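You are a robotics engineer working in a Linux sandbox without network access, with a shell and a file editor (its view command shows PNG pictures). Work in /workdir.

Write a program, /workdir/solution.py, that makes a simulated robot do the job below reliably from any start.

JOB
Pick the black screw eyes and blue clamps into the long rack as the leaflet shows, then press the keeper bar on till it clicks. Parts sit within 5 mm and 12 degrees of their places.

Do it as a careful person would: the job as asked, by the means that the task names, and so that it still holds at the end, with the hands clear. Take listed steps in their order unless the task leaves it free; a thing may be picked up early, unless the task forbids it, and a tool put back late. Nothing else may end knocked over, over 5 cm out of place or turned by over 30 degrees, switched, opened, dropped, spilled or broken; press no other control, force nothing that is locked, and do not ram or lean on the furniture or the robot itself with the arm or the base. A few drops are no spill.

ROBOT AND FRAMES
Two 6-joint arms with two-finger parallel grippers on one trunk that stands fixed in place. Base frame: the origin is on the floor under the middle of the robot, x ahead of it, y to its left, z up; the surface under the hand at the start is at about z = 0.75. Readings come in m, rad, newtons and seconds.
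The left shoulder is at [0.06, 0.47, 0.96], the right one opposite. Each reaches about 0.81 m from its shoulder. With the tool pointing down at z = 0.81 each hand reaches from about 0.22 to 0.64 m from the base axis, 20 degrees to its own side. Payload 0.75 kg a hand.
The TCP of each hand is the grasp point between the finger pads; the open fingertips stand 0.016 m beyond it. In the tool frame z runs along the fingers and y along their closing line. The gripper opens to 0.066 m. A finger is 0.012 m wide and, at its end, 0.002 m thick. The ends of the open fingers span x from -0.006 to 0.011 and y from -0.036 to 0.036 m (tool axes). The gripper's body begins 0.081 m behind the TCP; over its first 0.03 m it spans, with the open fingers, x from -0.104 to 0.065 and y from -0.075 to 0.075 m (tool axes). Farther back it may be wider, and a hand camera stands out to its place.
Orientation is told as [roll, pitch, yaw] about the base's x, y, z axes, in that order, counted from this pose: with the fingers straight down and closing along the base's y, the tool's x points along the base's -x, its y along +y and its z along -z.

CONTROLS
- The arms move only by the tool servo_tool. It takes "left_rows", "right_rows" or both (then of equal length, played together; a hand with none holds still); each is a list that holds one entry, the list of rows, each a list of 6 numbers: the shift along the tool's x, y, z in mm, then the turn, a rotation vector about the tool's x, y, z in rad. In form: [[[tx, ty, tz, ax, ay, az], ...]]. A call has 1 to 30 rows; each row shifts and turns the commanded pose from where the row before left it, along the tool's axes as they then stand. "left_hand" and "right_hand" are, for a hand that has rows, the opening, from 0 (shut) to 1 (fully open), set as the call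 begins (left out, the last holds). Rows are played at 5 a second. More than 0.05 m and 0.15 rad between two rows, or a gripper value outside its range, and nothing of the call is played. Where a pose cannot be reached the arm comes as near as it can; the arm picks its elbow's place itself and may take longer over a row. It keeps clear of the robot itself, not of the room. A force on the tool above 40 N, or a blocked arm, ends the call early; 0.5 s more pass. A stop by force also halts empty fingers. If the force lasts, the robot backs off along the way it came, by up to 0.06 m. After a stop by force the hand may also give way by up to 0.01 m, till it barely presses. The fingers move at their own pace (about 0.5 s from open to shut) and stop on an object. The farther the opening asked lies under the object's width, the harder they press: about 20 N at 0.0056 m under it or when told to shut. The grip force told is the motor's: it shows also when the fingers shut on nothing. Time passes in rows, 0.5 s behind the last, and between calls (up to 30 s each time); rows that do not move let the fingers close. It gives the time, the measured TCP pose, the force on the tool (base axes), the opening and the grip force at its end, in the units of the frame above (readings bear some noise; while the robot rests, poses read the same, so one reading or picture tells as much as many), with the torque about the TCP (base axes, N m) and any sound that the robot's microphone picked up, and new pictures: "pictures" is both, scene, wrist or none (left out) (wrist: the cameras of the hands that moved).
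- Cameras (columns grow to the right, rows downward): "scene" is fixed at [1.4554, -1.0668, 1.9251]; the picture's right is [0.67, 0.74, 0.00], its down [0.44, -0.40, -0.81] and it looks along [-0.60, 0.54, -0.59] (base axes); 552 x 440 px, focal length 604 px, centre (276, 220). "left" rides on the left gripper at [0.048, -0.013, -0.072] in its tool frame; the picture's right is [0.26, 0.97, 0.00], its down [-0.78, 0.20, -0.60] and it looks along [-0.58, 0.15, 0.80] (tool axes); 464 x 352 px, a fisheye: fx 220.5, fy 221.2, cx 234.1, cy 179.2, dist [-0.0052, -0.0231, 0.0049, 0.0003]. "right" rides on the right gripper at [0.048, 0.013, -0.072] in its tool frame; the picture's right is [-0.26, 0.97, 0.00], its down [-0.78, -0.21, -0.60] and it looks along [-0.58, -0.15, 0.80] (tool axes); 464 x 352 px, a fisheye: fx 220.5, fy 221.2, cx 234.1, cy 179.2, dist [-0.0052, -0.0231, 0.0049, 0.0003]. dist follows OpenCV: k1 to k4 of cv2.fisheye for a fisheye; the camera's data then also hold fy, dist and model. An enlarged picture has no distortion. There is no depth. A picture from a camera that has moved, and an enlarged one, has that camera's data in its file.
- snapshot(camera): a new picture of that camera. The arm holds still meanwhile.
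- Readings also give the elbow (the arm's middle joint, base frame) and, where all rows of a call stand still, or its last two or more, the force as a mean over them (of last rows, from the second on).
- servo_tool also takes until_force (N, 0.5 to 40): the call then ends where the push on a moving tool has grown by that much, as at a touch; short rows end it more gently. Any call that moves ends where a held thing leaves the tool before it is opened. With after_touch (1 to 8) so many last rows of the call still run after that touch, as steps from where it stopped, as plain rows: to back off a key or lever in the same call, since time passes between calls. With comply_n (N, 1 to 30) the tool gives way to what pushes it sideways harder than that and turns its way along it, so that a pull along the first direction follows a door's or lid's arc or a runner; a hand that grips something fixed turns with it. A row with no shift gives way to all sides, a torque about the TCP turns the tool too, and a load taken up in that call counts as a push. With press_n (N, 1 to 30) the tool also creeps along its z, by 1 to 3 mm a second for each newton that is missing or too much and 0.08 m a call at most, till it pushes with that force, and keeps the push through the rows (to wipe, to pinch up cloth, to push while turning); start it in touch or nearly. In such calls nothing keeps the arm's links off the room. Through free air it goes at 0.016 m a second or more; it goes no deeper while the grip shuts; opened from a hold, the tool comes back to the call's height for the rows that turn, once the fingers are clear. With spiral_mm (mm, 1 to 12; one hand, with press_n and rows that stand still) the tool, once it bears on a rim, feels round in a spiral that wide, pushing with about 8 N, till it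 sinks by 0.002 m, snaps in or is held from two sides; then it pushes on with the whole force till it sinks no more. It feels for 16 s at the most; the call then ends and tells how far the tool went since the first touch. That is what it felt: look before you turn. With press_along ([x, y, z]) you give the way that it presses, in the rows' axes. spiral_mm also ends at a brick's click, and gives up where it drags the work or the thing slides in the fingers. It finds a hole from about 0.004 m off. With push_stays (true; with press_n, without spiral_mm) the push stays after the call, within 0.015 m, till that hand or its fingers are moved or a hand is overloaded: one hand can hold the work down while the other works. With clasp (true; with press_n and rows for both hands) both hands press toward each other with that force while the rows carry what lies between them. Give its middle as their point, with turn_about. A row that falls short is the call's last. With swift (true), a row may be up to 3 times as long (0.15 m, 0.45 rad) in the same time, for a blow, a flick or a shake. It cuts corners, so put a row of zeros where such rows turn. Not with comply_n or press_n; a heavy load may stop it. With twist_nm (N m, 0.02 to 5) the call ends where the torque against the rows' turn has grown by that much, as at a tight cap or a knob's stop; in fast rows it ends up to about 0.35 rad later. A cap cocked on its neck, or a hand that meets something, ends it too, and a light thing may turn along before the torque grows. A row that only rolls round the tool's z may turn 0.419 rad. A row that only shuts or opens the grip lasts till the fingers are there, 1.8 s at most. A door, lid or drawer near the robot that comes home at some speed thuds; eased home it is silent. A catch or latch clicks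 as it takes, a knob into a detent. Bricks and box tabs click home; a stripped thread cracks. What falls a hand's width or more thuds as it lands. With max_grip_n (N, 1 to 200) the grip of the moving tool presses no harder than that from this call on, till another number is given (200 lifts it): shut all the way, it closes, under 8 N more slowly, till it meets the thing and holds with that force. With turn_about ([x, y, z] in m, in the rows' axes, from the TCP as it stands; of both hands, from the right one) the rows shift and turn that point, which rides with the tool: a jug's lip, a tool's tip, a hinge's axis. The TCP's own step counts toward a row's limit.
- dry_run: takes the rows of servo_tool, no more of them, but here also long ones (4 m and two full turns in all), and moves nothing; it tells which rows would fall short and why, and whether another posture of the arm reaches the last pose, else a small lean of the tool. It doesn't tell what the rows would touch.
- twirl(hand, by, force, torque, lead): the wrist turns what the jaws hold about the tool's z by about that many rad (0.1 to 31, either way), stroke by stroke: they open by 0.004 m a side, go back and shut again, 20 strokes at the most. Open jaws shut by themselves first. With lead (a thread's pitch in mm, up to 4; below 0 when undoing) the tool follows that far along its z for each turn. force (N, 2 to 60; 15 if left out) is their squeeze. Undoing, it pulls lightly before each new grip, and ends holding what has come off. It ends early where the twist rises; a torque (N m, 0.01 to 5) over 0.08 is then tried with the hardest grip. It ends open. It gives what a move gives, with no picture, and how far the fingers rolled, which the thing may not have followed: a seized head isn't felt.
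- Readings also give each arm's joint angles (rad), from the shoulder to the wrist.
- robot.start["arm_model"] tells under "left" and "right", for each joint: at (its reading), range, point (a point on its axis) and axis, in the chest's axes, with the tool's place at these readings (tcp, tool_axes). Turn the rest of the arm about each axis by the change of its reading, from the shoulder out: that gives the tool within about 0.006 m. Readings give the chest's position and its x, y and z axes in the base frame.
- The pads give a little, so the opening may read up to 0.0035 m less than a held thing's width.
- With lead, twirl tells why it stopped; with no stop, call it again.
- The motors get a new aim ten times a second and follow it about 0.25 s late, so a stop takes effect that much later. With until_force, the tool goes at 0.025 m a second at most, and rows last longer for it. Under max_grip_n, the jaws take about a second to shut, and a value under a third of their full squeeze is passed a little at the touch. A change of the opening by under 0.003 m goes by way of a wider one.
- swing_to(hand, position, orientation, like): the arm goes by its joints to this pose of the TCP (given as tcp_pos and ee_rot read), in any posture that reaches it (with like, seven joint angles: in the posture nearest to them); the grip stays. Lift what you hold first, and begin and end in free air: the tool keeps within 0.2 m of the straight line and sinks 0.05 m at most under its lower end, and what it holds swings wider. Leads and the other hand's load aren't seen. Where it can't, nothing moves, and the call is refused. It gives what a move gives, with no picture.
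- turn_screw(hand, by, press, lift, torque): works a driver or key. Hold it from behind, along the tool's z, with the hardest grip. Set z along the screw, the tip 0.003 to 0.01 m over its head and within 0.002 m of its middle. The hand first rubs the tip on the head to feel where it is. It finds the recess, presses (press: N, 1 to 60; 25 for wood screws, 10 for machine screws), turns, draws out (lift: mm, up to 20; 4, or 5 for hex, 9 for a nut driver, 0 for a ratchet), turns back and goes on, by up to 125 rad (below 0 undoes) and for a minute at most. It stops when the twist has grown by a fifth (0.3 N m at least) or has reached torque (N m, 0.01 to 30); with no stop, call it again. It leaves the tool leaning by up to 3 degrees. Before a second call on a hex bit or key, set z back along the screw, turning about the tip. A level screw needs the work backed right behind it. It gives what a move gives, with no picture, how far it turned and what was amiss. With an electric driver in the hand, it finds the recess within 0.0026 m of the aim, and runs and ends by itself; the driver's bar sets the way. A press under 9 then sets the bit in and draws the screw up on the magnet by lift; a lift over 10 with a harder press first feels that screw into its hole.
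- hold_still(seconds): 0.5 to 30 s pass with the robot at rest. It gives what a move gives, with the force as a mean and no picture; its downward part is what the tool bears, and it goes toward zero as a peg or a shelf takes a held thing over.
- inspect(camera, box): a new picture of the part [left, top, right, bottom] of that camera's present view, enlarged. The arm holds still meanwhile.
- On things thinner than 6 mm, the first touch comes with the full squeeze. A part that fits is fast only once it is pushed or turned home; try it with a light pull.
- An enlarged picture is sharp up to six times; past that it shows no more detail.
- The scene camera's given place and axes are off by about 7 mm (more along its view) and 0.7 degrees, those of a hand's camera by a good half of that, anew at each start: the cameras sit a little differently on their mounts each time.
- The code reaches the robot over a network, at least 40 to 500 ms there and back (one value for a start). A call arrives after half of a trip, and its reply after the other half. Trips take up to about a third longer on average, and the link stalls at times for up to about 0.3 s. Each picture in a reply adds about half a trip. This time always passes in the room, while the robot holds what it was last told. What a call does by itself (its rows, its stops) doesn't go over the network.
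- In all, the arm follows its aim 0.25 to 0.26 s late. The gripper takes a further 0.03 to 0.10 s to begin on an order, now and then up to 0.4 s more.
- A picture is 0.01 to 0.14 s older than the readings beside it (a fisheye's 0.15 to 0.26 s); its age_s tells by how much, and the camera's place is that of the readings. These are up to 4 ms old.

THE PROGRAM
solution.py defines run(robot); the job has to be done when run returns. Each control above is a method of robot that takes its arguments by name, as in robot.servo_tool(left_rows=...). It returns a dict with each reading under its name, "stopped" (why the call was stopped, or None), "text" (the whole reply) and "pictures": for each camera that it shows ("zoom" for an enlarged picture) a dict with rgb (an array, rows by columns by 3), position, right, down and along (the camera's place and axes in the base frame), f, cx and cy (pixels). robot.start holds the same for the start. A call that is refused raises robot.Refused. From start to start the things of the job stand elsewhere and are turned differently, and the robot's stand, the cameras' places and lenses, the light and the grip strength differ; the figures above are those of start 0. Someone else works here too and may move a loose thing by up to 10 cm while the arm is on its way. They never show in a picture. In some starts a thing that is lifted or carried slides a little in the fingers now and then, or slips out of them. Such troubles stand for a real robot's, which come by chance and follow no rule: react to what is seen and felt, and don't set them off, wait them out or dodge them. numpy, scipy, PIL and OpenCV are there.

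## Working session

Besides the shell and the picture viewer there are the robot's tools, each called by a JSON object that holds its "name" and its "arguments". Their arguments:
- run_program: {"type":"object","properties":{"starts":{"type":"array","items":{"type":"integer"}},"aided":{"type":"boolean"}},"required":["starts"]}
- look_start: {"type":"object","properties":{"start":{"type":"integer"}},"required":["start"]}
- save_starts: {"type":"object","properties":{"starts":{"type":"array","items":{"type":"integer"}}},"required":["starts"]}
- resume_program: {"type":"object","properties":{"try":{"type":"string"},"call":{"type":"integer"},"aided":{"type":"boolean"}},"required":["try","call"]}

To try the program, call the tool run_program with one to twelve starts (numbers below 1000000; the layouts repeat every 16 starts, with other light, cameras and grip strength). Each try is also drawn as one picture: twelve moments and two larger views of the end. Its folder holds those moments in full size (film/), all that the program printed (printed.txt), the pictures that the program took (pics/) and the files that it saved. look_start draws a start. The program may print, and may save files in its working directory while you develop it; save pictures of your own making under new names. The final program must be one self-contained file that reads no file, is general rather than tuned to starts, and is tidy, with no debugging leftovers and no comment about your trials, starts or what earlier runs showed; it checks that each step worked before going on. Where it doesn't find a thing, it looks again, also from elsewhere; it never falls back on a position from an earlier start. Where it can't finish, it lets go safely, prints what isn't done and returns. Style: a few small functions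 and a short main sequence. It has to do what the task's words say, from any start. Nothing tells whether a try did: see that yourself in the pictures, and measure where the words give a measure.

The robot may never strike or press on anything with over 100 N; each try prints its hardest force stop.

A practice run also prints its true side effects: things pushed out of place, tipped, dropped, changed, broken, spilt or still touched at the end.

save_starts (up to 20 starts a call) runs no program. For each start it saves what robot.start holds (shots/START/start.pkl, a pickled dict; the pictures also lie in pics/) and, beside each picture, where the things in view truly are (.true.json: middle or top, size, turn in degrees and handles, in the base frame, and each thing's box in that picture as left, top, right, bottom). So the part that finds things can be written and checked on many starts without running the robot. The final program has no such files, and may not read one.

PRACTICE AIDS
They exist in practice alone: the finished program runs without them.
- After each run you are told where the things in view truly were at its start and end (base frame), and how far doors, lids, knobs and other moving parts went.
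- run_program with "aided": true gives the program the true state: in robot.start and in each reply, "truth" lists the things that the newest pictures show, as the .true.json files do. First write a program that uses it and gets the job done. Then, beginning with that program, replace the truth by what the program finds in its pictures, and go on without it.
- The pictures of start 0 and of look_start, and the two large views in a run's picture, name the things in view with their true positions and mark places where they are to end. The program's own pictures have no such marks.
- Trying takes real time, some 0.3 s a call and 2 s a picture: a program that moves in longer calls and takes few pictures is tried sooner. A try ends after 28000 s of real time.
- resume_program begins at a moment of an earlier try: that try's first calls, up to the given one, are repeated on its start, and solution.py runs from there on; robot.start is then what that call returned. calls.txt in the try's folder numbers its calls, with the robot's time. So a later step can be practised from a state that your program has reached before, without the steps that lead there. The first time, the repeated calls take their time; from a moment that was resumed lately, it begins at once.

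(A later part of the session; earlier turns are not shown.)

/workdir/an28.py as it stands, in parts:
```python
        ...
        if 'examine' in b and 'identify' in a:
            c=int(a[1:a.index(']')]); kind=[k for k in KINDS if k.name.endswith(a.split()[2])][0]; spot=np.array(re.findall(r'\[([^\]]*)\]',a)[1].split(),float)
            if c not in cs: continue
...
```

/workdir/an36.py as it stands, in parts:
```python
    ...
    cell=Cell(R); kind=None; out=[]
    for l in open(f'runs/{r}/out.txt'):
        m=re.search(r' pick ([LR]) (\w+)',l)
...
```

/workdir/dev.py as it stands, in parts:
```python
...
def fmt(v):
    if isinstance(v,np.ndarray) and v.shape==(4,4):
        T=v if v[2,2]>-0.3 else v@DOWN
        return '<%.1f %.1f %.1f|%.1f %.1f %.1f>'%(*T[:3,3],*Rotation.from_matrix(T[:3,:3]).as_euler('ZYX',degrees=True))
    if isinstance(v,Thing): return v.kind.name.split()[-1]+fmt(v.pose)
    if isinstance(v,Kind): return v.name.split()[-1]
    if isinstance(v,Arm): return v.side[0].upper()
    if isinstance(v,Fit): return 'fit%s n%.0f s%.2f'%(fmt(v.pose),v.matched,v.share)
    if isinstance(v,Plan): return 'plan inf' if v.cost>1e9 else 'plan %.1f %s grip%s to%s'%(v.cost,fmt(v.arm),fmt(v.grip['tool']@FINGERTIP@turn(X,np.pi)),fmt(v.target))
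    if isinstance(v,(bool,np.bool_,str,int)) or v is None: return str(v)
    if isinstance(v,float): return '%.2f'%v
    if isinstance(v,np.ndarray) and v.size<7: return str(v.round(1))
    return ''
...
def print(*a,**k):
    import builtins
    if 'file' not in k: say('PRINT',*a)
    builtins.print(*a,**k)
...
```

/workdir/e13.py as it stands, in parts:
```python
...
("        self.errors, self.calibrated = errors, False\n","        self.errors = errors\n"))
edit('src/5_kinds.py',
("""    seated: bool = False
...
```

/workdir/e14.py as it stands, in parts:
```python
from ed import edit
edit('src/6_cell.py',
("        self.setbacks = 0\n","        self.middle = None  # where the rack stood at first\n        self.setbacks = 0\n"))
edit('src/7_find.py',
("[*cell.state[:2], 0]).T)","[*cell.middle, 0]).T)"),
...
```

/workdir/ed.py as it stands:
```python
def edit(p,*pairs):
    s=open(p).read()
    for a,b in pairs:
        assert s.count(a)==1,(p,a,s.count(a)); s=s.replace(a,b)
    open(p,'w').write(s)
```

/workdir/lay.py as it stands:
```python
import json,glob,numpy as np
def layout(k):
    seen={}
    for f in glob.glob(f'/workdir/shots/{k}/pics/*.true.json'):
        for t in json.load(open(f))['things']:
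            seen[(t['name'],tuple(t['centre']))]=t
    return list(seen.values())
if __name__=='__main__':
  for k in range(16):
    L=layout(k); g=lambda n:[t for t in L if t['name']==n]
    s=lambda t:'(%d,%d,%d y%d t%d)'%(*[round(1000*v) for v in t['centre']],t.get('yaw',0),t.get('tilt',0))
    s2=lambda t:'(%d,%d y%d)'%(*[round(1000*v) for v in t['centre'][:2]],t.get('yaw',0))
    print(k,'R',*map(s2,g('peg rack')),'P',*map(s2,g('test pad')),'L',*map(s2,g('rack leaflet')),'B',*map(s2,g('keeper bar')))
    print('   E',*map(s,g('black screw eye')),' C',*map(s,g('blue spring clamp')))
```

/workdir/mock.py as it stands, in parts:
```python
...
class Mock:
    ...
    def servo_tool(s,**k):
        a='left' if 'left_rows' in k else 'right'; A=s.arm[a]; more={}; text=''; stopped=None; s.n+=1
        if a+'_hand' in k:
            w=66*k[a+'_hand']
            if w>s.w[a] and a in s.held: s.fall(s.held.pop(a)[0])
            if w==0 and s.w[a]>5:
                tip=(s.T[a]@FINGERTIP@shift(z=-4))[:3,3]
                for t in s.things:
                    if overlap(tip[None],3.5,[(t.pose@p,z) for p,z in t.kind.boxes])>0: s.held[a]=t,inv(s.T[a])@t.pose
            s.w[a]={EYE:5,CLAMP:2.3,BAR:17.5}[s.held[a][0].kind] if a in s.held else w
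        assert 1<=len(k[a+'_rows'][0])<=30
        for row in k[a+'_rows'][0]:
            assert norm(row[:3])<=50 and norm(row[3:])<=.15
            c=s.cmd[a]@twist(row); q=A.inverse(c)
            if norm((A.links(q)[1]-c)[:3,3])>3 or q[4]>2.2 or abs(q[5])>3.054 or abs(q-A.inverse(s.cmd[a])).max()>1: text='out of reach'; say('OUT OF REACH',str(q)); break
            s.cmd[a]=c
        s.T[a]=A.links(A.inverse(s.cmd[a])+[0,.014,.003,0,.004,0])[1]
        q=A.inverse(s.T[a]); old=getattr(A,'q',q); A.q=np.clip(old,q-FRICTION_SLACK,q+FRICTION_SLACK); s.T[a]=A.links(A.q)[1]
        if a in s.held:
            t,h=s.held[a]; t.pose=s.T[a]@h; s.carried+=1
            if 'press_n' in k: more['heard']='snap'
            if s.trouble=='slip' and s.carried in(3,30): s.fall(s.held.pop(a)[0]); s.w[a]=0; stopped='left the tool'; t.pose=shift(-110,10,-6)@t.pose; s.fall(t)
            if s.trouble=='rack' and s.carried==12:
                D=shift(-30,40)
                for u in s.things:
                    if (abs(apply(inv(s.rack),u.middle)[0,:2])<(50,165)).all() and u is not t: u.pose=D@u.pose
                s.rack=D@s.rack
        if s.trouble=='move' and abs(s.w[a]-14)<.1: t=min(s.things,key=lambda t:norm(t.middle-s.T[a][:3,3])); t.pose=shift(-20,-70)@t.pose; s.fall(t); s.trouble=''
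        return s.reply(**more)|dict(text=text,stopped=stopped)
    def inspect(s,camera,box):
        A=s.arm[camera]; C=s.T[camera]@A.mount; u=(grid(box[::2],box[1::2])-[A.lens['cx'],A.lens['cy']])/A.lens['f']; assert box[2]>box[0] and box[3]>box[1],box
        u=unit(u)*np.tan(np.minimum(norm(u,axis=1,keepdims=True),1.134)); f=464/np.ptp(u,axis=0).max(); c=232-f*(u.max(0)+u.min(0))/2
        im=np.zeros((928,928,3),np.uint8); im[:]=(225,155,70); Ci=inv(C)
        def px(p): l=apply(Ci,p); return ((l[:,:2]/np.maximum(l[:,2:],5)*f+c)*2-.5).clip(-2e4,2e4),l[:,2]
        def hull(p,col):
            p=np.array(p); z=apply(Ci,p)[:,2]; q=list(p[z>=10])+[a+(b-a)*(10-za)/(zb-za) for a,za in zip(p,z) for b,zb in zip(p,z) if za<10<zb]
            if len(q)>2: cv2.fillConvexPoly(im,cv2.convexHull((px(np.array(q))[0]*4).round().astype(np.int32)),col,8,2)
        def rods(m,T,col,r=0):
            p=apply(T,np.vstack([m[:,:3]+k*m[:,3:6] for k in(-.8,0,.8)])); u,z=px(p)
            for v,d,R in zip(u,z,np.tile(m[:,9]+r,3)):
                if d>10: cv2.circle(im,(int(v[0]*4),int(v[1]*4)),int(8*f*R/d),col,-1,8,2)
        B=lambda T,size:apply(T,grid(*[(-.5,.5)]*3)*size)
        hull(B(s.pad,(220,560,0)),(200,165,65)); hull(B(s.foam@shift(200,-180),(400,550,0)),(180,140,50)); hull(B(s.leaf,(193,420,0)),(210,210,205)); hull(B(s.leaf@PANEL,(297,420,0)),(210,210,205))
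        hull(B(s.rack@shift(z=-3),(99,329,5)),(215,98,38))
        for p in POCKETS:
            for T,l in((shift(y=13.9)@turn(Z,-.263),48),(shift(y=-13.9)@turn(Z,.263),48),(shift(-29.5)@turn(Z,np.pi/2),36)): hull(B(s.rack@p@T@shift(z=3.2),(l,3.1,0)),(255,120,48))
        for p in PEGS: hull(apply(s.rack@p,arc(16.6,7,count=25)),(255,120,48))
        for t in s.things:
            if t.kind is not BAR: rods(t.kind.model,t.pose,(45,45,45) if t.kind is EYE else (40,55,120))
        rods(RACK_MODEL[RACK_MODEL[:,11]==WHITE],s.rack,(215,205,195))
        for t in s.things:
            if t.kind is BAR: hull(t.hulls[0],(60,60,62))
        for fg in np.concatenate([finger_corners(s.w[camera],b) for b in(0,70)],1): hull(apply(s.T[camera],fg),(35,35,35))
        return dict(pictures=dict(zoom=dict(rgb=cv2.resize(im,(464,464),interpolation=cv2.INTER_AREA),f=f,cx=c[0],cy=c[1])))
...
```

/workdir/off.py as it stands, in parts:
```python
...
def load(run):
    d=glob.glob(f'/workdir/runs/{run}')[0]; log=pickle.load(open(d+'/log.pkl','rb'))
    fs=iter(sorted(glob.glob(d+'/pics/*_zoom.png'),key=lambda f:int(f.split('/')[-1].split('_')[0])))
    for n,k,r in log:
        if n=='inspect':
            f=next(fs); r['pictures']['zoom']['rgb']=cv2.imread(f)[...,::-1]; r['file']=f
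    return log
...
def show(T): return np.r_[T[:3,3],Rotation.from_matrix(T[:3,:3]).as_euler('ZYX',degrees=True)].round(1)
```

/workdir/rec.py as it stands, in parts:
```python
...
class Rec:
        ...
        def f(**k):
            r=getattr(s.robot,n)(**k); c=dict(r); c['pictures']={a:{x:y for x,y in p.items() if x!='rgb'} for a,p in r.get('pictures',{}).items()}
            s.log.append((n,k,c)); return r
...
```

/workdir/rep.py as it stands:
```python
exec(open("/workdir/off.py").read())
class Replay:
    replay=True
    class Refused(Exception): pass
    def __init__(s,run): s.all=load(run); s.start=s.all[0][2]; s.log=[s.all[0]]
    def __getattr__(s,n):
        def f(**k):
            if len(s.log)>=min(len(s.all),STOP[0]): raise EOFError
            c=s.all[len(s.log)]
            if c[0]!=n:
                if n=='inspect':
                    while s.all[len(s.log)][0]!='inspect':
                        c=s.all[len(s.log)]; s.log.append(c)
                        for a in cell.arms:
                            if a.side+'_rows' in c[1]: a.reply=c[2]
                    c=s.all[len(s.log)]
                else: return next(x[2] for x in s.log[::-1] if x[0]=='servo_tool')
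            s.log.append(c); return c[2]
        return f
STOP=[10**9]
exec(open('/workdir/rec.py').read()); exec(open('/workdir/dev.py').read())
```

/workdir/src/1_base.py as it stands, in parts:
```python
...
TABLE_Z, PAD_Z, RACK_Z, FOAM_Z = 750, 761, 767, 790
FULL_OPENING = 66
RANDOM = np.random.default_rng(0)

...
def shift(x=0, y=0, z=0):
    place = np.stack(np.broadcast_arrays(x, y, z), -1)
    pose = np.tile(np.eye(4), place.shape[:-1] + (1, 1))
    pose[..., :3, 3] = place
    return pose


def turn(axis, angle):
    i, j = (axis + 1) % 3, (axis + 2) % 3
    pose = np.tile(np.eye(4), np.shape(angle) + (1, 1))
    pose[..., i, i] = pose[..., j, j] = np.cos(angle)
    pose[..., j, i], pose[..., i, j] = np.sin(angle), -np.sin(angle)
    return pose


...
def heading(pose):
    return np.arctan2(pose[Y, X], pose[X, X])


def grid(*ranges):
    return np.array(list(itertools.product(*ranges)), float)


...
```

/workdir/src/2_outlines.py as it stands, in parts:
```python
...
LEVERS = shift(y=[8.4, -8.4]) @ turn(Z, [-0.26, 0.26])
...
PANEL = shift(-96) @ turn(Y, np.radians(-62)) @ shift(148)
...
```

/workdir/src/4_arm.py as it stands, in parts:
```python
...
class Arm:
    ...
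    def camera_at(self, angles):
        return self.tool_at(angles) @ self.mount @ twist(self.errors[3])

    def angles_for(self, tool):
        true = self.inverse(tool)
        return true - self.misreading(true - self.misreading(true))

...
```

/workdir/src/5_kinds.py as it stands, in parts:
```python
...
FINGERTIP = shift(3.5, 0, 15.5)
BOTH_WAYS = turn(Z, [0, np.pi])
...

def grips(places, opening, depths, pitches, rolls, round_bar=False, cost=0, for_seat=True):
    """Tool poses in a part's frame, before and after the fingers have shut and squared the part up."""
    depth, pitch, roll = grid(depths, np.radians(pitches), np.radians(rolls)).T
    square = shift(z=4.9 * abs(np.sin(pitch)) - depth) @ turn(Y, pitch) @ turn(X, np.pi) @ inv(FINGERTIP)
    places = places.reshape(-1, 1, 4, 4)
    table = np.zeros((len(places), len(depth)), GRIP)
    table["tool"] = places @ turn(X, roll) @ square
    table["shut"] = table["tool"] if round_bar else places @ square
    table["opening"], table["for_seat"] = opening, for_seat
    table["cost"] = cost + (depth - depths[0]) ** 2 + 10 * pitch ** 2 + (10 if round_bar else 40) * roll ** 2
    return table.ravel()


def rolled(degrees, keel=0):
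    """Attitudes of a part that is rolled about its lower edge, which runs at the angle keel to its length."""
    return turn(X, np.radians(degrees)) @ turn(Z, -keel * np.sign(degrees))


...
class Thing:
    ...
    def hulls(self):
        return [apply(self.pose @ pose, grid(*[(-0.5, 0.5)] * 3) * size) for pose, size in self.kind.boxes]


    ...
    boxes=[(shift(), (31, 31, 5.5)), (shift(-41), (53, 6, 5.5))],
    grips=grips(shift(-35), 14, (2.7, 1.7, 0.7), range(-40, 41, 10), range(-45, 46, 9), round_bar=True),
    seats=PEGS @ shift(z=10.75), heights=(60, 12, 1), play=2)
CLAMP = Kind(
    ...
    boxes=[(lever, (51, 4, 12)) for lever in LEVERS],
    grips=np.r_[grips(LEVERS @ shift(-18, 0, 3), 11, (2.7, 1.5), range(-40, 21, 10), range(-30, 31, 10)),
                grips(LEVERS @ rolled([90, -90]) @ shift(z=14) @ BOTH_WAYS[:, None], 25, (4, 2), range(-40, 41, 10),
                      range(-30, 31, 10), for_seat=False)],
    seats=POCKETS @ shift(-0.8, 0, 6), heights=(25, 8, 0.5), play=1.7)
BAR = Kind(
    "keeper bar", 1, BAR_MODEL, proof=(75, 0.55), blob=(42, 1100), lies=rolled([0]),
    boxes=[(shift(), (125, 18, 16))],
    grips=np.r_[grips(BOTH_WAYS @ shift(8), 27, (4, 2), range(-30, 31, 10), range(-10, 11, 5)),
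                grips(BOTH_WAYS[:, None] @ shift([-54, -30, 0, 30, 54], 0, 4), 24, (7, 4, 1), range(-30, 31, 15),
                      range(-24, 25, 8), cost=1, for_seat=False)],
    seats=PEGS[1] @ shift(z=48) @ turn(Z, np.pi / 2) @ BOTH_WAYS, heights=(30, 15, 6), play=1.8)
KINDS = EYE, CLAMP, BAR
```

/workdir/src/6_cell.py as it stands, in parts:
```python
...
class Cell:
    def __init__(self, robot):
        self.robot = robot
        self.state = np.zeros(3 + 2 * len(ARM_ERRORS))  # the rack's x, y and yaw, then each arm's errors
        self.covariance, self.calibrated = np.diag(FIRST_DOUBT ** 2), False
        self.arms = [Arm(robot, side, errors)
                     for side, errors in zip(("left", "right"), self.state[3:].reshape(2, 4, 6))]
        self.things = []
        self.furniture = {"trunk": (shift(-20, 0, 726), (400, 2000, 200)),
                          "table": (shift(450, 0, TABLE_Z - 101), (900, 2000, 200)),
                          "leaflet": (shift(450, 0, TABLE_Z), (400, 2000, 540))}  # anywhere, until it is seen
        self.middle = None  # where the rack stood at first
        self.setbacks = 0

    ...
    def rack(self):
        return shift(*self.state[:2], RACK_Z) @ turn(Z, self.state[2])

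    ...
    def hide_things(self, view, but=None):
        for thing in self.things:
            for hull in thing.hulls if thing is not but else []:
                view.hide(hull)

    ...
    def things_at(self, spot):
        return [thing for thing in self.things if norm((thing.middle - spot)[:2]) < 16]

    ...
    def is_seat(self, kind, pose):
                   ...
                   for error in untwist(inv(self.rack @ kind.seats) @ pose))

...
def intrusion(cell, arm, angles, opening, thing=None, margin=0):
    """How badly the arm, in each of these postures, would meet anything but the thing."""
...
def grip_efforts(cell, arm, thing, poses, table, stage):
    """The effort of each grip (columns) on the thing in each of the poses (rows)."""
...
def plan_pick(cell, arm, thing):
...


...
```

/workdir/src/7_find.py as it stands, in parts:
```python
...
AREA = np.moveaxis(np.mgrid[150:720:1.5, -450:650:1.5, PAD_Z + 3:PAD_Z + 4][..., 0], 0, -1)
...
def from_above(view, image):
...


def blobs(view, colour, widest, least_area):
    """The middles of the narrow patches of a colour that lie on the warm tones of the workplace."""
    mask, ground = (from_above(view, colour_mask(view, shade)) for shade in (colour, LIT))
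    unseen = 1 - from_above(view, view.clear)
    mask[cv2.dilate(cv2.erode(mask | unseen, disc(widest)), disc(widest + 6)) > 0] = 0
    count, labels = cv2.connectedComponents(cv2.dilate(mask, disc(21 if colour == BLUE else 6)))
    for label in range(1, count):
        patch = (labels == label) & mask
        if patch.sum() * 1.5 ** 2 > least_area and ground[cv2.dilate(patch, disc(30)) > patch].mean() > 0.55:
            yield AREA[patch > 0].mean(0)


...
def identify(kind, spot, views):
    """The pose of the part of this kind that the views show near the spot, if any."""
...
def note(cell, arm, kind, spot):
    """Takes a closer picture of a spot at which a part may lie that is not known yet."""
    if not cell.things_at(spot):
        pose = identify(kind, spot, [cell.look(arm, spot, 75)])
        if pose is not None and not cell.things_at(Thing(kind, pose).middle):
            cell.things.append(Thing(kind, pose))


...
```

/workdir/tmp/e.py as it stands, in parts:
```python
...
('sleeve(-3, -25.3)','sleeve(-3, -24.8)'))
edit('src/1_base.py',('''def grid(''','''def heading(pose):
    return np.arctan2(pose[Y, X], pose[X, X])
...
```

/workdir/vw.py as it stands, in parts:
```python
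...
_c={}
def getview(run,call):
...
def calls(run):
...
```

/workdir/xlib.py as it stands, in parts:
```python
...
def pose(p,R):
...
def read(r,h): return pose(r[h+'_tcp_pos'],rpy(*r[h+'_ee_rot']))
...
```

```bash
cd /workdir && cat > an38.py <<'EOF'
__name__='x'; exec(open('an24.py').read())
import re
_p=plainer; PL=[0]
def plainer(a,b): PL[0]=_p(a,b); return PL[0]
for r in sys.argv[1:]:
    cs=calls(r); L=open(f'runs/{r}/out.txt').read().splitlines(); log=_c[r][0]
    class R: start=log[0][2]
    cell=Cell(R); fp=[]
    for a,b in itertools.pairwise(L):
        if 'identify bar' in a:
            c=int(a[1:a.index(']')]); spot=np.array(re.findall(r'\[([^\]]*)\]',a)[1].split(),float)
            if c not in cs: continue
            two='examine' in b
            vs=[getview(r,k) for k in((cs[cs.index(c)-1],c) if two else [c])]; cell.state[:]=vs[-1].d['state']; arm=cell.arms[vs[-1].d['side']=='right']
            if two:
                cell.things=[Thing([k for k in KINDS if k.name==n][0],T) for n,T,h in vs[1].d['things']]; me=min(cell.things,key=lambda t:norm(t.middle-spot))
                for v in vs: v.pose=arm.camera_at(v.d['angles']); cell.hide_things(v,me)
            p=identify(BAR,spot,vs); f=PL[0]
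            if spot[0]<230: fp.append('%.0f/%.2f'%(f.matched,f.share)); continue
            print(r[-2:],c,1+two,re.sub(r'.*\] ','',a)[:66],'=>','ok' if p is not None else 'NO',show(f.pose).tolist(),'n%.0f s%.2f'%(f.matched,f.share))
    print('edge',*fp)
    del _c[r]
EOF
export OMP_NUM_THREADS=1; (python an38.py 020_start17 020_start20 020_start26 020_start27 > tmp/o1 & python an38.py 020_start28 020_start24 020_start23 >tmp/o2; wait); cat tmp/o1 tmp/o2
```

```text
17 48 1 ok <514.4 -66.8 774.2|88.4 0.0 0.0> plain n144/144 s0.92/0.92  => ok [514.6, -66.9, 773.8, 88.4, 0.0, 0.0] n188 s0.95
17 56 1 NO <567.9 259.8 764.1|90.1 -0.0 -0.0> plain n66/67 s0.42/0.42  => NO [562.8, 258.6, 754.6, 96.5, -7.4, -1.8] n59 s0.31
17 286 2 ok <514.6 -64.9 774.2|88.5 -0.0 0.0> plain n296/295 s0.94/0.95  => ok [515.1, -64.8, 774.6, 88.4, 0.1, -0.0] n369 s0.96
17 292 2 ok <514.7 -64.6 773.5|88.6 -0.1 -0.1> plain n302/303 s0.99/0.99  => ok [515.1, -64.7, 773.9, 88.6, -0.0, -0.0] n333 s1.00
17 311 2 ok <358.5 -17.7 768.0|-90.0 0.0 0.1> plain n309/308 s1.00/1.00  => ok [358.1, -17.7, 768.5, 89.9, -0.0, -0.0] n270 s0.84
17 345 2 ok <358.8 -16.8 768.7|-90.0 -0.0 -0.1> plain n300/301 s1.00/1.00  => ok [359.0, -16.8, 768.9, 90.0, -0.0, 0.0] n286 s0.98
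edge
20 45 1 ok <474.8 -5.8 773.5|89.5 -0.0 0.0> plain n150/152 s0.98/0.98  => ok [474.8, -5.9, 773.1, 89.5, 0.0, -0.0] n154 s0.99
20 53 1 ok <476.2 -6.3 771.4|89.5 0.0 0.0> plain n109/109 s0.93/0.93  => ok [476.5, -6.5, 770.6, 89.5, 0.0, -0.0] n147 s0.95
20 63 1 NO <270.8 -323.6 760.1|-79.7 6.8 -10.7> FREE n8/11 s0.05/0.07  => NO [270.6, -322.4, 756.7, -85.8, 0.0, -0.0] n74 s0.52
20 64 1 ok <475.1 -5.2 774.1|89.6 -0.0 -0.0> plain n133/133 s0.97/0.97  => ok [475.3, -5.0, 773.5, 89.6, -0.0, 0.0] n174 s0.99
20 269 2 ok <475.4 -3.1 774.7|-90.5 0.0 -0.0> plain n310/309 s0.99/0.99  => ok [475.4, -3.1, 774.5, 89.5, -0.0, -0.0] n378 s0.99
edge
26 47 1 ok <423.4 3.2 774.1|91.0 -0.0 0.0> plain n152/151 s0.98/0.98  => ok [423.5, 3.0, 773.7, -89.0, -0.0, 0.0] n156 s0.99
26 58 1 ok <423.5 -8.4 772.9|91.1 -0.0 0.0> plain n80/78 s0.73/0.83  => ok [424.3, -16.5, 771.5, 91.1, -0.0, -0.0] n114 s0.74
26 361 2 ok <425.6 4.7 773.9|-89.0 -0.0 0.1> plain n304/305 s1.00/1.00  => ok [425.2, 5.2, 774.4, 91.0, -0.0, -0.0] n328 s0.98
edge 62/0.47 124/0.87 58/0.35 116/0.62
27 47 1 ok <473.6 4.6 774.0|90.5 -0.0 0.0> plain n137/136 s0.90/0.88  => ok [473.7, 4.5, 773.5, -89.5, -0.0, -0.0] n155 s0.99
27 260 2 ok <476.1 9.1 774.8|90.8 -0.0 0.0> plain n295/296 s0.95/0.95  => ok [476.1, 9.1, 774.6, -89.2, 0.0, 0.0] n368 s0.96
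edge
28 47 1 ok <578.7 50.4 772.3|90.2 0.0 0.0> plain n145/148 s0.95/0.96  => ok [578.1, 51.0, 773.3, -89.8, -0.0, 0.0] n182 s0.97
28 353 2 ok <578.2 51.5 774.6|90.3 0.0 0.0> plain n186/188 s0.60/0.60  => ok [578.2, 51.5, 774.4, -89.7, -0.0, 0.1] n331 s0.88
28 372 2 ok <417.9 13.8 768.5|-88.8 -0.0 0.0> plain n302/304 s1.00/1.00  => ok [417.5, 13.9, 769.0, 91.2, -0.0, 0.0] n331 s0.99
28 400 2 ok <417.8 14.2 768.1|91.3 0.0 -0.0> plain n302/302 s1.00/1.00  => ok [417.5, 14.2, 768.4, 91.3, -0.0, -0.0] n291 s0.99
edge
24 49 1 ok <471.1 102.3 773.1|-89.7 -0.0 -0.0> plain n101/86 s0.66/0.57  => ok [470.7, 102.9, 774.5, 90.3, -0.0, 0.0] n163 s0.87
24 60 1 NO <454.0 652.2 770.7|180.0 0.0 0.0> plain n63/63 s0.41/0.40  => NO [419.5, 648.7, 762.4, 179.9, -0.0, -0.0] n62 s0.32
24 70 1 NO <585.7 -397.5 761.2|-46.4 -0.0 0.0> plain n28/25 s0.18/0.16  => NO [605.2, -416.3, 766.2, 135.7, 0.0, 0.0] n68 s0.46
24 244 1 ok <467.5 105.8 772.7|89.8 -0.2 1.3> FREE n95/117 s0.62/0.75  => ok [467.5, 105.9, 772.7, 89.7, -0.0, 0.0] n181 s0.94
24 252 1 NO <481.9 611.0 766.0|-59.2 0.3 0.0> FREE n2/3 s0.01/0.02  => NO [447.4, 649.9, 763.5, -0.0, -0.0, -0.0] n62 s0.31
24 259 1 NO <270.0 -238.3 766.7|107.9 0.0 0.0> plain n10/8 s0.07/0.05  => NO [291.0, -282.4, 765.4, -91.9, 0.0, 0.0] n66 s0.43
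24 263 1 NO <617.9 -449.0 771.3|-90.0 -0.0 -0.0> plain n40/41 s0.25/0.27  => NO [630.3, -431.2, 763.4, 139.9, -0.0, 0.0] n65 s0.44
24 379 2 ok <468.3 104.2 773.9|-90.4 0.0 0.2> plain n255/270 s0.82/0.87  => ok [466.7, 103.8, 773.6, 89.6, 0.1, -0.0] n316 s0.97
edge
23 48 1 NO <516.7 -131.9 756.8|-92.4 0.0 -0.0> plain n75/76 s0.47/0.48  => ok [516.7, -131.9, 756.9, 87.6, -0.0, -0.0] n182 s0.95
23 70 1 NO <520.2 -133.4 758.9|84.7 0.0 -0.0> plain n24/26 s0.15/0.17  => ok [517.7, -132.4, 757.5, 87.6, 0.0, -0.0] n140 s0.70
23 101 1 NO <524.4 -138.9 746.9|87.6 -0.0 0.0> plain n79/78 s0.53/0.54  => ok [518.2, -132.7, 756.6, -92.4, 0.0, 0.0] n170 s0.94
23 116 1 NO <518.0 -132.0 757.1|87.6 -0.0 -0.0> plain n78/73 s0.50/0.46  => ok [517.9, -131.8, 757.3, 87.5, -0.0, -0.0] n164 s0.82
23 124 1 NO <518.2 -132.4 757.6|-92.3 -0.0 -0.0> plain n56/55 s0.36/0.35  => ok [518.3, -132.2, 757.2, 87.7, 0.0, 0.0] n169 s0.85
23 374 1 NO <522.9 -135.2 749.0|-92.3 0.0 -0.0> plain n84/86 s0.54/0.54  => ok [518.4, -130.9, 756.4, -92.4, 0.0, 0.0] n169 s0.88
23 385 1 ok <518.5 -131.3 757.2|-92.4 0.0 -0.0> plain n91/91 s0.58/0.58  => ok [518.4, -131.3, 757.0, 87.6, 0.0, -0.0] n176 s0.88
23 426 2 ok <517.4 -132.1 757.2|87.8 -0.0 0.0> plain n176/177 s0.58/0.58  => ok [517.4, -131.1, 757.0, 87.7, -0.1, -0.0] n299 s0.92
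23 438 1 ok <516.1 -128.5 762.4|87.7 0.0 0.0> plain n76/78 s0.66/0.68  => ok [517.7, -130.9, 758.6, -92.3, -0.0, 0.0] n145 s0.97
23 490 2 NO <517.5 -131.7 757.5|87.7 -0.0 -0.0> plain n159/161 s0.52/0.53  => ok [517.0, -132.0, 757.3, -92.4, 0.0, 0.0] n298 s0.91
23 507 1 ok <518.8 -132.5 757.3|-92.3 0.0 -0.0> plain n103/106 s0.65/0.68  => ok [518.9, -132.7, 756.9, 87.7, -0.0, -0.0] n181 s0.91
23 549 2 NO <517.3 -132.1 757.5|87.6 -0.0 0.0> plain n164/162 s0.54/0.53  => ok [517.3, -131.9, 757.2, 87.5, -0.1, -0.0] n288 s0.89
23 564 1 ok <517.9 -132.4 757.6|-92.4 0.0 -0.0> plain n95/96 s0.60/0.61  => ok [518.0, -132.5, 757.2, 87.5, -0.0, -0.0] n140 s0.71
23 715 1 NO <515.7 -130.5 760.4|87.4 0.0 0.0> plain n56/58 s0.42/0.44  => ok [517.3, -133.0, 756.4, 87.4, -0.0, -0.0] n131 s0.76
23 729 1 NO <516.4 -133.4 757.0|87.5 -0.0 0.0> plain n84/83 s0.54/0.53  => ok [516.3, -133.3, 757.0, -92.6, 0.0, 0.0] n171 s0.86
23 737 1 NO <517.3 -132.4 757.2|-92.5 -0.0 -0.0> plain n50/53 s0.32/0.34  => ok [517.4, -132.5, 757.3, 87.6, 0.0, -0.0] n167 s0.84
23 792 1 NO <517.2 -132.8 756.7|-92.4 0.0 -0.0> plain n79/79 s0.50/0.51  => ok [517.1, -132.7, 756.8, 87.5, -0.0, -0.0] n163 s0.82
23 801 1 NO <517.4 -131.5 757.7|87.6 0.0 0.0> plain n63/64 s0.40/0.41  => ok [517.4, -131.7, 757.9, -92.4, -0.0, -0.0] n154 s0.77
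23 818 1 NO <515.0 -126.6 764.8|-92.4 -0.0 -0.0> plain n47/42 s0.32/0.28  => ok [518.0, -131.9, 756.8, 87.6, -0.0, -0.0] n132 s0.68
23 833 1 NO <516.9 -131.9 757.6|-92.4 0.0 -0.0> plain n86/86 s0.55/0.55  => ok [517.0, -131.9, 757.4, -92.4, 0.0, 0.0] n167 s0.85
23 842 1 NO <517.0 -131.2 757.6|87.7 0.0 0.0> plain n70/71 s0.44/0.45  => ok [517.1, -131.2, 757.4, 87.6, 0.0, 0.0] n177 s0.89
23 861 1 NO <521.6 -136.0 748.4|-92.4 0.0 -0.0> plain n82/84 s0.53/0.53  => ok [517.4, -131.6, 756.1, -92.5, 0.0, 0.0] n174 s0.92
23 888 1 NO <516.9 -130.5 758.3|87.7 0.1 0.5> FREE n26/33 s0.17/0.21  => ok [517.1, -130.3, 757.7, 87.7, -0.0, 0.0] n146 s0.74
23 906 1 NO <517.4 -131.0 757.0|-92.4 0.0 -0.0> plain n71/71 s0.49/0.48  => ok [517.5, -131.2, 756.4, -92.5, 0.0, 0.0] n166 s0.88
23 932 1 NO <517.0 -130.8 756.8|87.6 0.0 0.0> plain n66/68 s0.42/0.44  => ok [517.0, -131.0, 756.9, -92.4, -0.0, -0.0] n177 s0.89
23 947 1 NO <517.8 -131.1 757.5|87.5 -0.0 0.0> plain n56/60 s0.37/0.39  => ok [517.8, -131.2, 757.3, 87.5, -0.0, -0.0] n158 s0.80
23 965 1 ok <517.8 -131.7 757.0|87.6 -0.0 0.0> plain n97/96 s0.62/0.61  => ok [517.9, -131.8, 756.7, 87.5, -0.0, -0.0] n162 s0.81
edge 0/0.00 62/0.42 24/0.18 62/0.44 62/0.44 63/0.43 64/0.44 63/0.43 62/0.44 52/0.34 63/0.45 14/0.07 61/0.47 63/0.41 11/0.06 2/0.01 62/0.44 63/0.43 62/0.42
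```

```bash
cd /workdir && sed -i "s/fp.append('%.0f\/%.2f'%(f.matched,f.share)); continue/fp.append('%d %.0f\/%.2f %s'%(c,f.matched,f.share,show(f.pose)[:3])); IM.append(draw(vs[0],[(BAR_MODEL,f.pose)],.7,c)); continue/; s/^import re/import re; IM=[]/" an38.py && echo "sheet(IM,4)" >> an38.py && python an38.py 020_start26 | tail -1
```

```text
edge 57 62/0.47 [158.2 112.5 762.5] 63 124/0.87 [171.9 293.4 676.2] 68 58/0.35 [179.9 423.3 761.7] 72 116/0.62 [187.6 -93.3 747.4]
```

View /workdir/tmp/a.png

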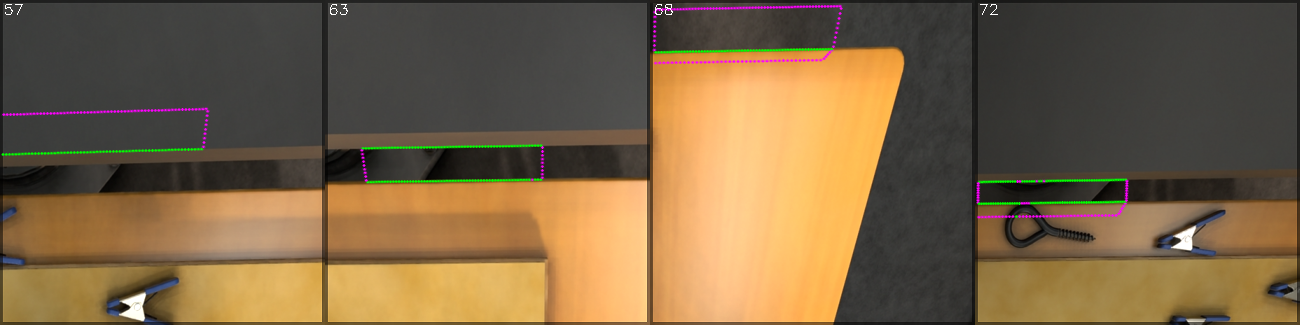

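```bash
cd /workdir && cat > e15.py <<'EOF'
from ed import edit
edit('src/1_base.py',("FULL_OPENING = 66\n","TRUNK_X = 180\nFULL_OPENING = 66\n"))
edit('src/6_cell.py',("(shift(-20, 0, 726)","(shift(TRUNK_X - 200, 0, 726)"))
edit('src/7_find.py',("unseen = 1 - from_above(view, view.clear)\n","unseen = 1 - from_above(view, view.clear) * (AREA[..., X] > TRUNK_X + 10)\n"))
edit('src/5_kinds.py',("proof=(75, 0.55)","proof=(90, 0.58)"))
edit('mock.py',("if t.kind is BAR: hull(t.hulls[0],(60,60,62))","if t.kind is BAR: hull(t.hulls[0],(50,28,12)); hull(t.hulls[0][1::2],(60,60,62))"),
("shift(-20,-70)@t.pose","shift(10,-70)@t.pose"))
EOF
python e15.py; python build.py rec.py dev.py; export OMP_NUM_THREADS=1; (python mock.py 3 & python mock.py 8 rack; wait; python mock.py 0 move & python mock.py 7; wait) 2>&1 | cut -c1-200; grep -h "plan_with\|bar" tmp/mock7.txt | cut -c1-150 | tail -12
```

```text
The rack is filled and the keeper bar is on.
3 calls 322 cpu 38
Setback: the black screw eye and its seat are not both in sight.
Setback: a keeper bar has moved.
Setback: a keeper bar has moved.
Setback: the keeper bar is not in the fingers.
The rack is filled and the keeper bar is on.
8 calls 602 cpu 84
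Setback: a black screw eye has moved.
Setback: there is no safe grip on a blue clamp.
Setback: there is no safe grip on a blue clamp.
Setback: there is no safe grip on a blue clamp.
Setback: there is no safe grip on a blue clamp.
Setback: there is no safe grip on a blue clamp.
Setback: there is no safe grip on a blue clamp.
Not done: 1 x blue clamp, 1 x keeper bar.
0 calls 493 cpu 80
Setback: there is no safe grip on a keeper bar.
Setback: there is no safe grip on a keeper bar.
Setback: there is no safe grip on a keeper bar.
Setback: there is no safe grip on a keeper bar.
Setback: there is no safe grip on a keeper bar.
Setback: there is no safe grip on a keeper bar.
Not done: 1 x keeper bar.
7 calls 684 cpu 110
[591]  plan_with plan 2044.6 L grip<54.0 0.6 5.3|-13.2 27.2 -27.2> to<315.2 -109.0 769.0|90.0 0.0 0.0> 
[591]  plan_with plan 961.5 R grip<54.0 0.1 4.2|6.2 -13.7 -24.7> to<315.2 -109.0 769.0|90.0 0.0 0.0> 
[591]  transfer FAILED there is no safe grip on a keeper bar
[591] PRINT Setback: there is no safe grip on a keeper bar.
[627]  identify bar [ 523.9 -133.1  764. ] ok <522.9 -131.9 758.9|87.0 -0.1 0.0> plain n196/197 s1.00/0.99 
[676] transfer bar<522.9 -131.9 758.9|87.0 -0.1 0.0>
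[680]   identify bar [ 522.9 -131.9  760.6] ok <520.8 -129.6 762.0|-93.1 0.0 0.0> plain n298/325 s0.90/0.99 
[680]  plan_with plan 1895.4 L grip<-54.0 -0.6 5.3|166.8 27.2 -27.2> to<315.5 -109.0 769.0|-90.0 0.0 0.0> 
[680]  plan_with plan 865.3 R grip<-30.0 0.4 3.1|180.0 0.0 -24.0> to<315.5 -109.0 769.0|90.0 0.0 0.0> 
[680]  transfer FAILED there is no safe grip on a keeper bar
[680] PRINT Setback: there is no safe grip on a keeper bar.
[683] PRINT Not done: 1 x keeper bar.
```

```bash
cd /workdir && grep -v "settle\|learn\|NO" tmp/mock0.txt | grep -B6 -m1 "no safe" | cut -c1-150; grep -m3 find_furn tmp/mock0.txt | cut -c1-170;  grep -v "settle\|NO" tmp/mock8.txt | sed -n '/transfer bar/,$p' | grep -B7 "FAILED" | grep -v "transfer FAILED" | cut -c1-150 | head -40
```

```text
[246]  examine R seated=True <-17.7 -129.7 5.6|0.6 0.0 -0.0> 
[246] transfer clamp<269.7 -143.1 763.9|87.3 0.6 2.0>
[250]   identify clamp [ 269.6 -145.2  763.9] ok <269.4 -140.7 767.8|88.6 0.0 0.0> plain n76/94 s0.66/0.70 
[250]  examine R seated=False <-102.5 -274.6 0.8|89.6 0.0 0.0> 
[250]  plan_with plan 213.1 L grip<-17.4 13.1 3.2|-18.5 19.7 -10.6> to<357.8 56.5 773.0|-1.0 0.0 0.0> 
[250]  plan_with plan 123.3 R grip<-17.4 -13.1 3.2|25.2 17.2 31.6> to<251.4 -106.1 767.1|150.0 0.0 0.0> 
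[250]  transfer FAILED there is no safe grip on a blue clamp
[17] find_furniture leaflet<323.5 -423.5 752.0|4.1 0.0 0.0> pad<328.3 132.7 740.0|-0.9 0.0 0.0> foam<673.3 -47.3 760.0|0.0 0.0 0.0> 
[65]  find_furniture leaflet<321.5 -423.6 752.0|3.8 0.0 0.0> pad<328.2 132.9 740.0|-1.0 0.0 0.0> foam<673.2 -47.1 760.0|0.0 0.0 0.0> 
[104]  find_furniture leaflet<321.5 -423.7 752.0|3.9 0.0 0.0> pad<328.2 132.8 740.0|-1.0 0.0 0.0> foam<673.2 -47.2 760.0|0.0 0.0 0.0> 
[374] transfer bar<436.0 138.2 807.4|-90.5 0.2 -10.3>
[378]   identify bar [436.3 138.2 809. ] ok <439.7 135.4 797.4|89.9 0.0 -0.0> plain n225/236 s0.79/0.83 
[378]  examine L seated=False <32.7 -84.2 30.4|89.9 0.0 -0.0> 
[378]  plan_with plan 0.0 L grip<-8.0 0.0 -4.0|180.0 0.0 -0.0> to<433.2 307.6 815.0|89.9 0.0 0.0> 
[378]  plan_with plan 13.2 R grip<-54.0 0.0 -0.6|0.0 -30.0 -0.0> to<313.9 89.3 769.0|90.0 0.0 0.0> 
[378]  pick L bar<439.7 135.4 797.4|89.9 0.0 -0.0>
[381]   pick FAILED a keeper bar has moved
--
[432] examine L seated=True <25.8 135.1 10.7|0.1 0.0 0.0> 
[432] transfer bar<436.4 150.8 808.9|-88.1 10.1 -1.4>
[436]   identify bar [436.4 150.6 810.5] ok <439.7 137.1 798.3|-90.1 -0.0 0.0> plain n226/231 s0.79/0.81 
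[436]  examine L seated=False <32.6 -82.6 31.3|-90.1 -0.0 0.0> 
[436]  plan_with plan 0.7 L grip<8.0 0.0 -4.0|0.0 0.0 -0.0> to<433.3 307.7 815.0|90.0 0.0 0.0> 
[436]  plan_with plan 14.4 R grip<54.0 -0.0 -0.6|180.0 -30.0 -0.0> to<314.0 89.7 769.0|-90.0 0.0 0.0> 
[436]  pick L bar<439.7 137.1 798.3|-90.1 -0.0 0.0>
[439]   pick FAILED a keeper bar has moved
--
[489] examine L seated=True <25.8 135.1 10.7|0.1 0.0 0.0> 
[489] transfer bar<439.1 152.7 807.1|-90.1 0.0 0.0>
[493]   identify bar [439.1 152.7 808.7] ok <438.5 137.5 794.8|-90.1 -0.0 0.0> plain n230/242 s0.80/0.85 
[493]  examine L seated=False <31.3 -82.3 27.8|-90.0 -0.0 0.0> 
[493]  plan_with plan 0.6 L grip<8.0 0.3 -4.0|0.0 0.0 5.0> to<433.3 307.8 815.0|90.0 0.0 0.0> 
[493]  plan_with plan 14.5 R grip<54.0 0.6 -0.5|4.6 29.7 9.2> to<314.0 29.6 769.0|-90.0 0.0 0.0> 
[493]  pick L bar<438.5 137.5 794.8|-90.1 -0.0 0.0>
[500]    check_hold FAILED the keeper bar is not in the fingers
[500]   pick FAILED the keeper bar is not in the fingers
```

```bash
cd /workdir && cat > an39.py <<'EOF'
__name__='x'; exec(open('mock.py').read())
def setup(k):
    m=Mock(k,''); cell=Cell(m); _robot[0]=Rec(m); cell.state[:3]=*m.rack[:2,3],heading(m.rack); cell.things=m.things
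    cell.furniture.update(leaflet=(m.leaf@PANEL@shift(z=-25),(300,424,54)),pad=(m.pad@shift(z=-21),(220,560,40)),foam=(m.foam@shift(200,-180,-30),(400,550,60)),trays=(m.foam@shift(27,300,-38),(100,330,60)))
    return cell
if len(sys.argv)>1:
  for k in range(int(sys.argv[1]),16,2):
    cell=setup(k); out=[]
    for t in cell.things:
        P=[plan_pick(cell,a,t) for a in cell.arms]; p=min(P)
        out.append('%s%.0f%s'%(t.kind.name.split()[-1][0],p.cost,p.arm.side[0].upper()+('' if p.cost>1e8 or cell.is_seat(t.kind,p.target) else '*')))
    print(k,*out)
EOF
export OMP_NUM_THREADS=1; (python an39.py 0 > tmp/o1 & python an39.py 1 > tmp/o2; wait); cat tmp/o1 tmp/o2 | sort -n; cat > an40.py <<'EOF'
import sys; sys.argv=sys.argv[:1]; exec(open('an39.py').read())
cell=setup(0); t=min(cell.things,key=lambda t:norm(t.middle-[265,-141,765]))
F=dict(cell.furniture)
for arm in cell.arms:
    tb=t.kind.grips; c=tb['cost']+grip_efforts(cell,arm,t,t.pose[None],tb,'tool')[0]
    for i in np.argsort(c)[:3]:
        q=arm.angles_for(t.pose@tb['tool'][i]); base=intrusion(cell,arm,q[None],11,t)[0]; d={}
        for k in F:
            cell.furniture={a:b for a,b in F.items() if a!=k}; d[k]=round(base-intrusion(cell,arm,q[None],11,t)[0])
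        cell.furniture=F; print(arm.side,round(c[i]),fmt(tb['tool'][i]@FINGERTIP@turn(X,np.pi)),q.round(2),round(base),d)
EOF
python an40.py
```

```text
0 e0L e0L e0L b0L c116R* c2L c1R
1 e0L e0L e0L b6R* c0R c0R c0R
2 e0L e0L e5R* b6R* c0R c0R c14R*
3 e0L e0L e1L b0L c0L c22L* c0R
4 e0L e0L e1L b1L c10R c0L c2R
5 e0L e0L e0L b0L c1L c0L c2R
6 e0L e0L e3L b6R* c0R c1L c9R
7 e0L e0L e0R b40R* c0R c15L* c0R
8 e0L e0L e5R* b0L c0L c0L c1L
9 e0L e0L e0L b0L c0R c0R c0R
10 e0L e0L e6L b0L c10L c0L c0L
11 e0L e0L e0L b1L c0R c0L c0L
12 e0L e0L e6R* b8L* c15R* c0L c5R*
13 e0L e0L e0L b2L c0R c0L c0R
14 e0L e0L e0L b8R* c0R c0L c0R
15 e0L e0L e7R b2L c0R c0L c1R
left 220 <-17.4 13.1 3.2|-18.5 19.7 -10.6> [-1.25  1.26  0.58 -0.07  0.91  0.66] 107 {'trunk': 0, 'table': 0, 'leaflet': 90, 'pad': 0, 'foam': 0, 'trays': 0}
left 246 <-17.4 12.9 2.0|-18.5 19.7 -10.6> [-1.25  1.27  0.58 -0.07  0.91  0.66] 121 {'trunk': 0, 'table': 0, 'leaflet': 104, 'pad': 0, 'foam': 0, 'trays': 0}
left 504 <-17.4 13.1 3.2|-22.0 18.7 -21.2> [-1.3   1.19  0.77  0.15  0.71  0.52] 247 {'trunk': 76, 'table': 0, 'leaflet': 0, 'pad': 0, 'foam': 0, 'trays': 0}
right 110 <-17.4 -13.1 3.2|25.2 17.2 31.6> [0.92 1.02 1.16 0.03 1.57 2.15] 46 {'trunk': 0, 'table': 0, 'leaflet': 46, 'pad': 0, 'foam': 0, 'trays': 0}
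right 112 <-17.5 -12.5 2.1|25.2 17.2 31.6> [0.93 1.02 1.17 0.03 1.57 2.15] 48 {'trunk': 0, 'table': 0, 'leaflet': 48, 'pad': 0, 'foam': 0, 'trays': 0}
right 219 <-17.4 12.9 2.4|-16.7 9.8 -10.2> [ 1.12  0.67  1.73 -0.25  0.9  -3.12] 108 {'trunk': 0, 'table': 0, 'leaflet': 53, 'pad': 0, 'foam': 0, 'trays': 0}
```

```bash
cd /workdir && cat > e16.py <<'EOF'
from ed import edit
edit('src/5_kinds.py',
('''def grips(places, opening, depths, pitches, rolls, round_bar=False, cost=0, for_seat=True):
    """Tool poses in a part's frame, before and after the fingers have shut and squared the part up."""
    depth, pitch, roll = grid(depths, np.radians(pitches), np.radians(rolls)).T
''','''def grips(places, opening, depths, pitch=40, roll=30, round_bar=False, cost=0, for_seat=True):
    """Tool poses in a part's frame, leant by up to so many degrees, before and after the fingers have shut
    and squared the part up."""
    leans = (np.radians(np.linspace(-most, most, 2 * round(most / 9) + 1)) for most in (pitch, roll))
    depth, pitch, roll = grid(depths, *leans).T
'''),
("""    grips=grips(shift(-35), 14, (2.7, 1.7, 0.7), range(-40, 41, 10), range(-45, 46, 9), round_bar=True),
""","""    grips=np.r_[grips(shift(-35), 14, (2.7, 1.7, 0.7), roll=45, round_bar=True),
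                grips(shift(-35) @ BOTH_WAYS[1], 14, (2.7, 1.2), roll=45, round_bar=True, cost=8, for_seat=False)],
"""),
("""grips(LEVERS @ shift(-18, 0, 3), 11, (2.7, 1.5), range(-40, 21, 10), range(-30, 31, 10)),
                grips(LEVERS @ rolled([90, -90]) @ shift(z=14) @ BOTH_WAYS[:, None], 25, (4, 2), range(-40, 41, 10),
                      range(-30, 31, 10), for_seat=False)],""",
"""grips(LEVERS @ shift(-18, 0, 3), 11, (2.7, 1.5)),
                grips(LEVERS @ shift(-18, 0, 3) @ BOTH_WAYS[1], 11, [2.7], cost=8, for_seat=False),
                grips(LEVERS @ rolled([90, -90]) @ shift(z=14) @ BOTH_WAYS[:, None], 25, (4, 2), for_seat=False)],"""),
("""grips(BOTH_WAYS @ shift(8), 27, (4, 2), range(-30, 31, 10), range(-10, 11, 5)),
                grips(BOTH_WAYS[:, None] @ shift([-54, -30, 0, 30, 54], 0, 4), 24, (7, 4, 1), range(-30, 31, 15),
                      range(-24, 25, 8), cost=1, for_seat=False)],""",
"""grips(BOTH_WAYS @ shift(8, 0, 2), 27, (6, 4), pitch=30, roll=14),
                grips(BOTH_WAYS[:, None] @ shift([-54, -30, 0, 30, 54], 0, 4), 24, (7, 4, 1), pitch=30, roll=24,
                      cost=1, for_seat=False)],"""))
edit('src/7_find.py',
("if pose is not None and not cell.things_at(Thing(kind, pose).middle):",
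 "if pose is not None and abs(pose[Z, 3] - spot[Z]) < 23 and not cell.things_at(Thing(kind, pose).middle):"))
EOF
python e16.py; export OMP_NUM_THREADS=1; (python an39.py 0 > tmp/o1 & python an39.py 1 > tmp/o2; wait); cat tmp/o1 tmp/o2 | sort -n; python an40.py; cat > an41.py <<'EOF'
import sys; sys.argv=sys.argv[:1]; exec(open('an39.py').read())
for r,c in (('020_start23',426),('020_start23',490),('020_start23',240),('020_start19',225)):
    V=pickle.load(open(f'tmp/views_{r}.pkl','rb')); d=V[min(k for k in V if k>c)]; log=pickle.load(open(f'runs/{r}/log.pkl','rb'))
    class R: start=log[0][2]
    cell=Cell(R); _robot[0]=Rec(R); cell.state[:]=d['state']; cell.furniture.update(d['furn']); cell.things=[Thing([k for k in KINDS if k.name==n][0],T) for n,T,h in (d if c!=490 else V[c])['things']]
    t=min(cell.things,key=lambda t:norm(t.middle-V[c]['tool'][:3,3]))
    if c==490: t.pose=shift(517,-132,757.3)@turn(Z,np.radians(-92.4))
    if c==240: t=min(cell.things,key=lambda t:t.pose[2,2])
    print(fmt(t),fmt(cell.furniture['foam'][0]@shift(-200)))
    for a in cell.arms: t0=time.time(); print('  ',fmt(plan_pick(cell,a,t)),round(time.time()-t0,1))
EOF
python an41.py
```

```text
0 e0L e0L e0L b0L c9L c2L c1R
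1 e0L e0L e0L b6R* c0R c0R c0R
2 e0L e0L e5R* b6R* c0R c0R c12R*
3 e0L e0L e1L b0L c0L c22L* c0R
4 e0L e0L e1L b2L c10R c0L c2R
5 e0L e0L e0L b0L c1L c0L c2R
6 e0L e0L e3L b6R* c0R c1L c9R
7 e0L e0L e0R b40R* c0R c15L* c0R
8 e0L e0L e5R* b0L c0L c0L c1L
9 e0L e0L e0L b1L c0R c0R c0R
10 e0L e0L e6L b1L c10L c0L c0L
11 e0L e0L e0L b2L c0R c0L c0L
12 e0L e0L e6R* b7L c15R* c0L c5R*
13 e0L e0L e0L b2L c0R c0L c0R
14 e0L e0L e0L b7L c0R c0L c0R
15 e0L e0L e7R b4L c0R c0L c1R
left 6 <-17.4 13.0 2.8|-14.9 30.0 -0.0> [-1.17  1.25  0.65 -0.43  0.86  0.9 ] 0 {'trunk': 0, 'table': 0, 'leaflet': 0, 'pad': 0, 'foam': 0, 'trays': 0}
left 7 <-17.4 -13.0 3.9|14.9 30.0 -0.0> [-1.21  1.2   0.76 -0.09  0.67  0.17] 0 {'trunk': 0, 'table': 0, 'leaflet': 0, 'pad': 0, 'foam': 0, 'trays': 0}
left 7 <-17.4 -13.0 2.8|20.6 29.5 11.5> [-1.16  1.23  0.71 -0.36  0.73  0.34] 0 {'trunk': 0, 'table': 0, 'leaflet': 0, 'pad': 0, 'foam': 0, 'trays': 0}
right 6 <-17.4 13.0 2.8|-14.9 30.0 -0.0> [ 1.07  0.9   1.37 -0.11  1.39  2.97] 0 {'trunk': 0, 'table': 0, 'leaflet': 0, 'pad': 0, 'foam': 0, 'trays': 0}
right 7 <-17.4 -13.0 3.9|14.9 30.0 -0.0> [ 1.12  0.87  1.43 -0.34  1.28  2.62] 0 {'trunk': 0, 'table': 0, 'leaflet': 0, 'pad': 0, 'foam': 0, 'trays': 0}
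right 7 <-17.4 -13.0 2.8|20.6 29.5 11.5> [ 1.07  0.93  1.32 -0.23  1.4   2.45] 0 {'trunk': 0, 'table': 0, 'leaflet': 0, 'pad': 0, 'foam': 0, 'trays': 0}Traceback (most recent call last):
  File "/workdir/an41.py", line 5, in <module>
    cell=Cell(R); _robot[0]=Rec(R); cell.state[:]=d['state']; cell.furniture.update(d['furn']); cell.things=[Thing([k for k in KINDS if k.name==n][0],T) for n,T,h in (d if c!=490 else V[c])['things']]
                            ~~~^^^
  File "<string>", line 5, in __init__
AttributeError: type object 'R' has no attribute 'Refused'
```

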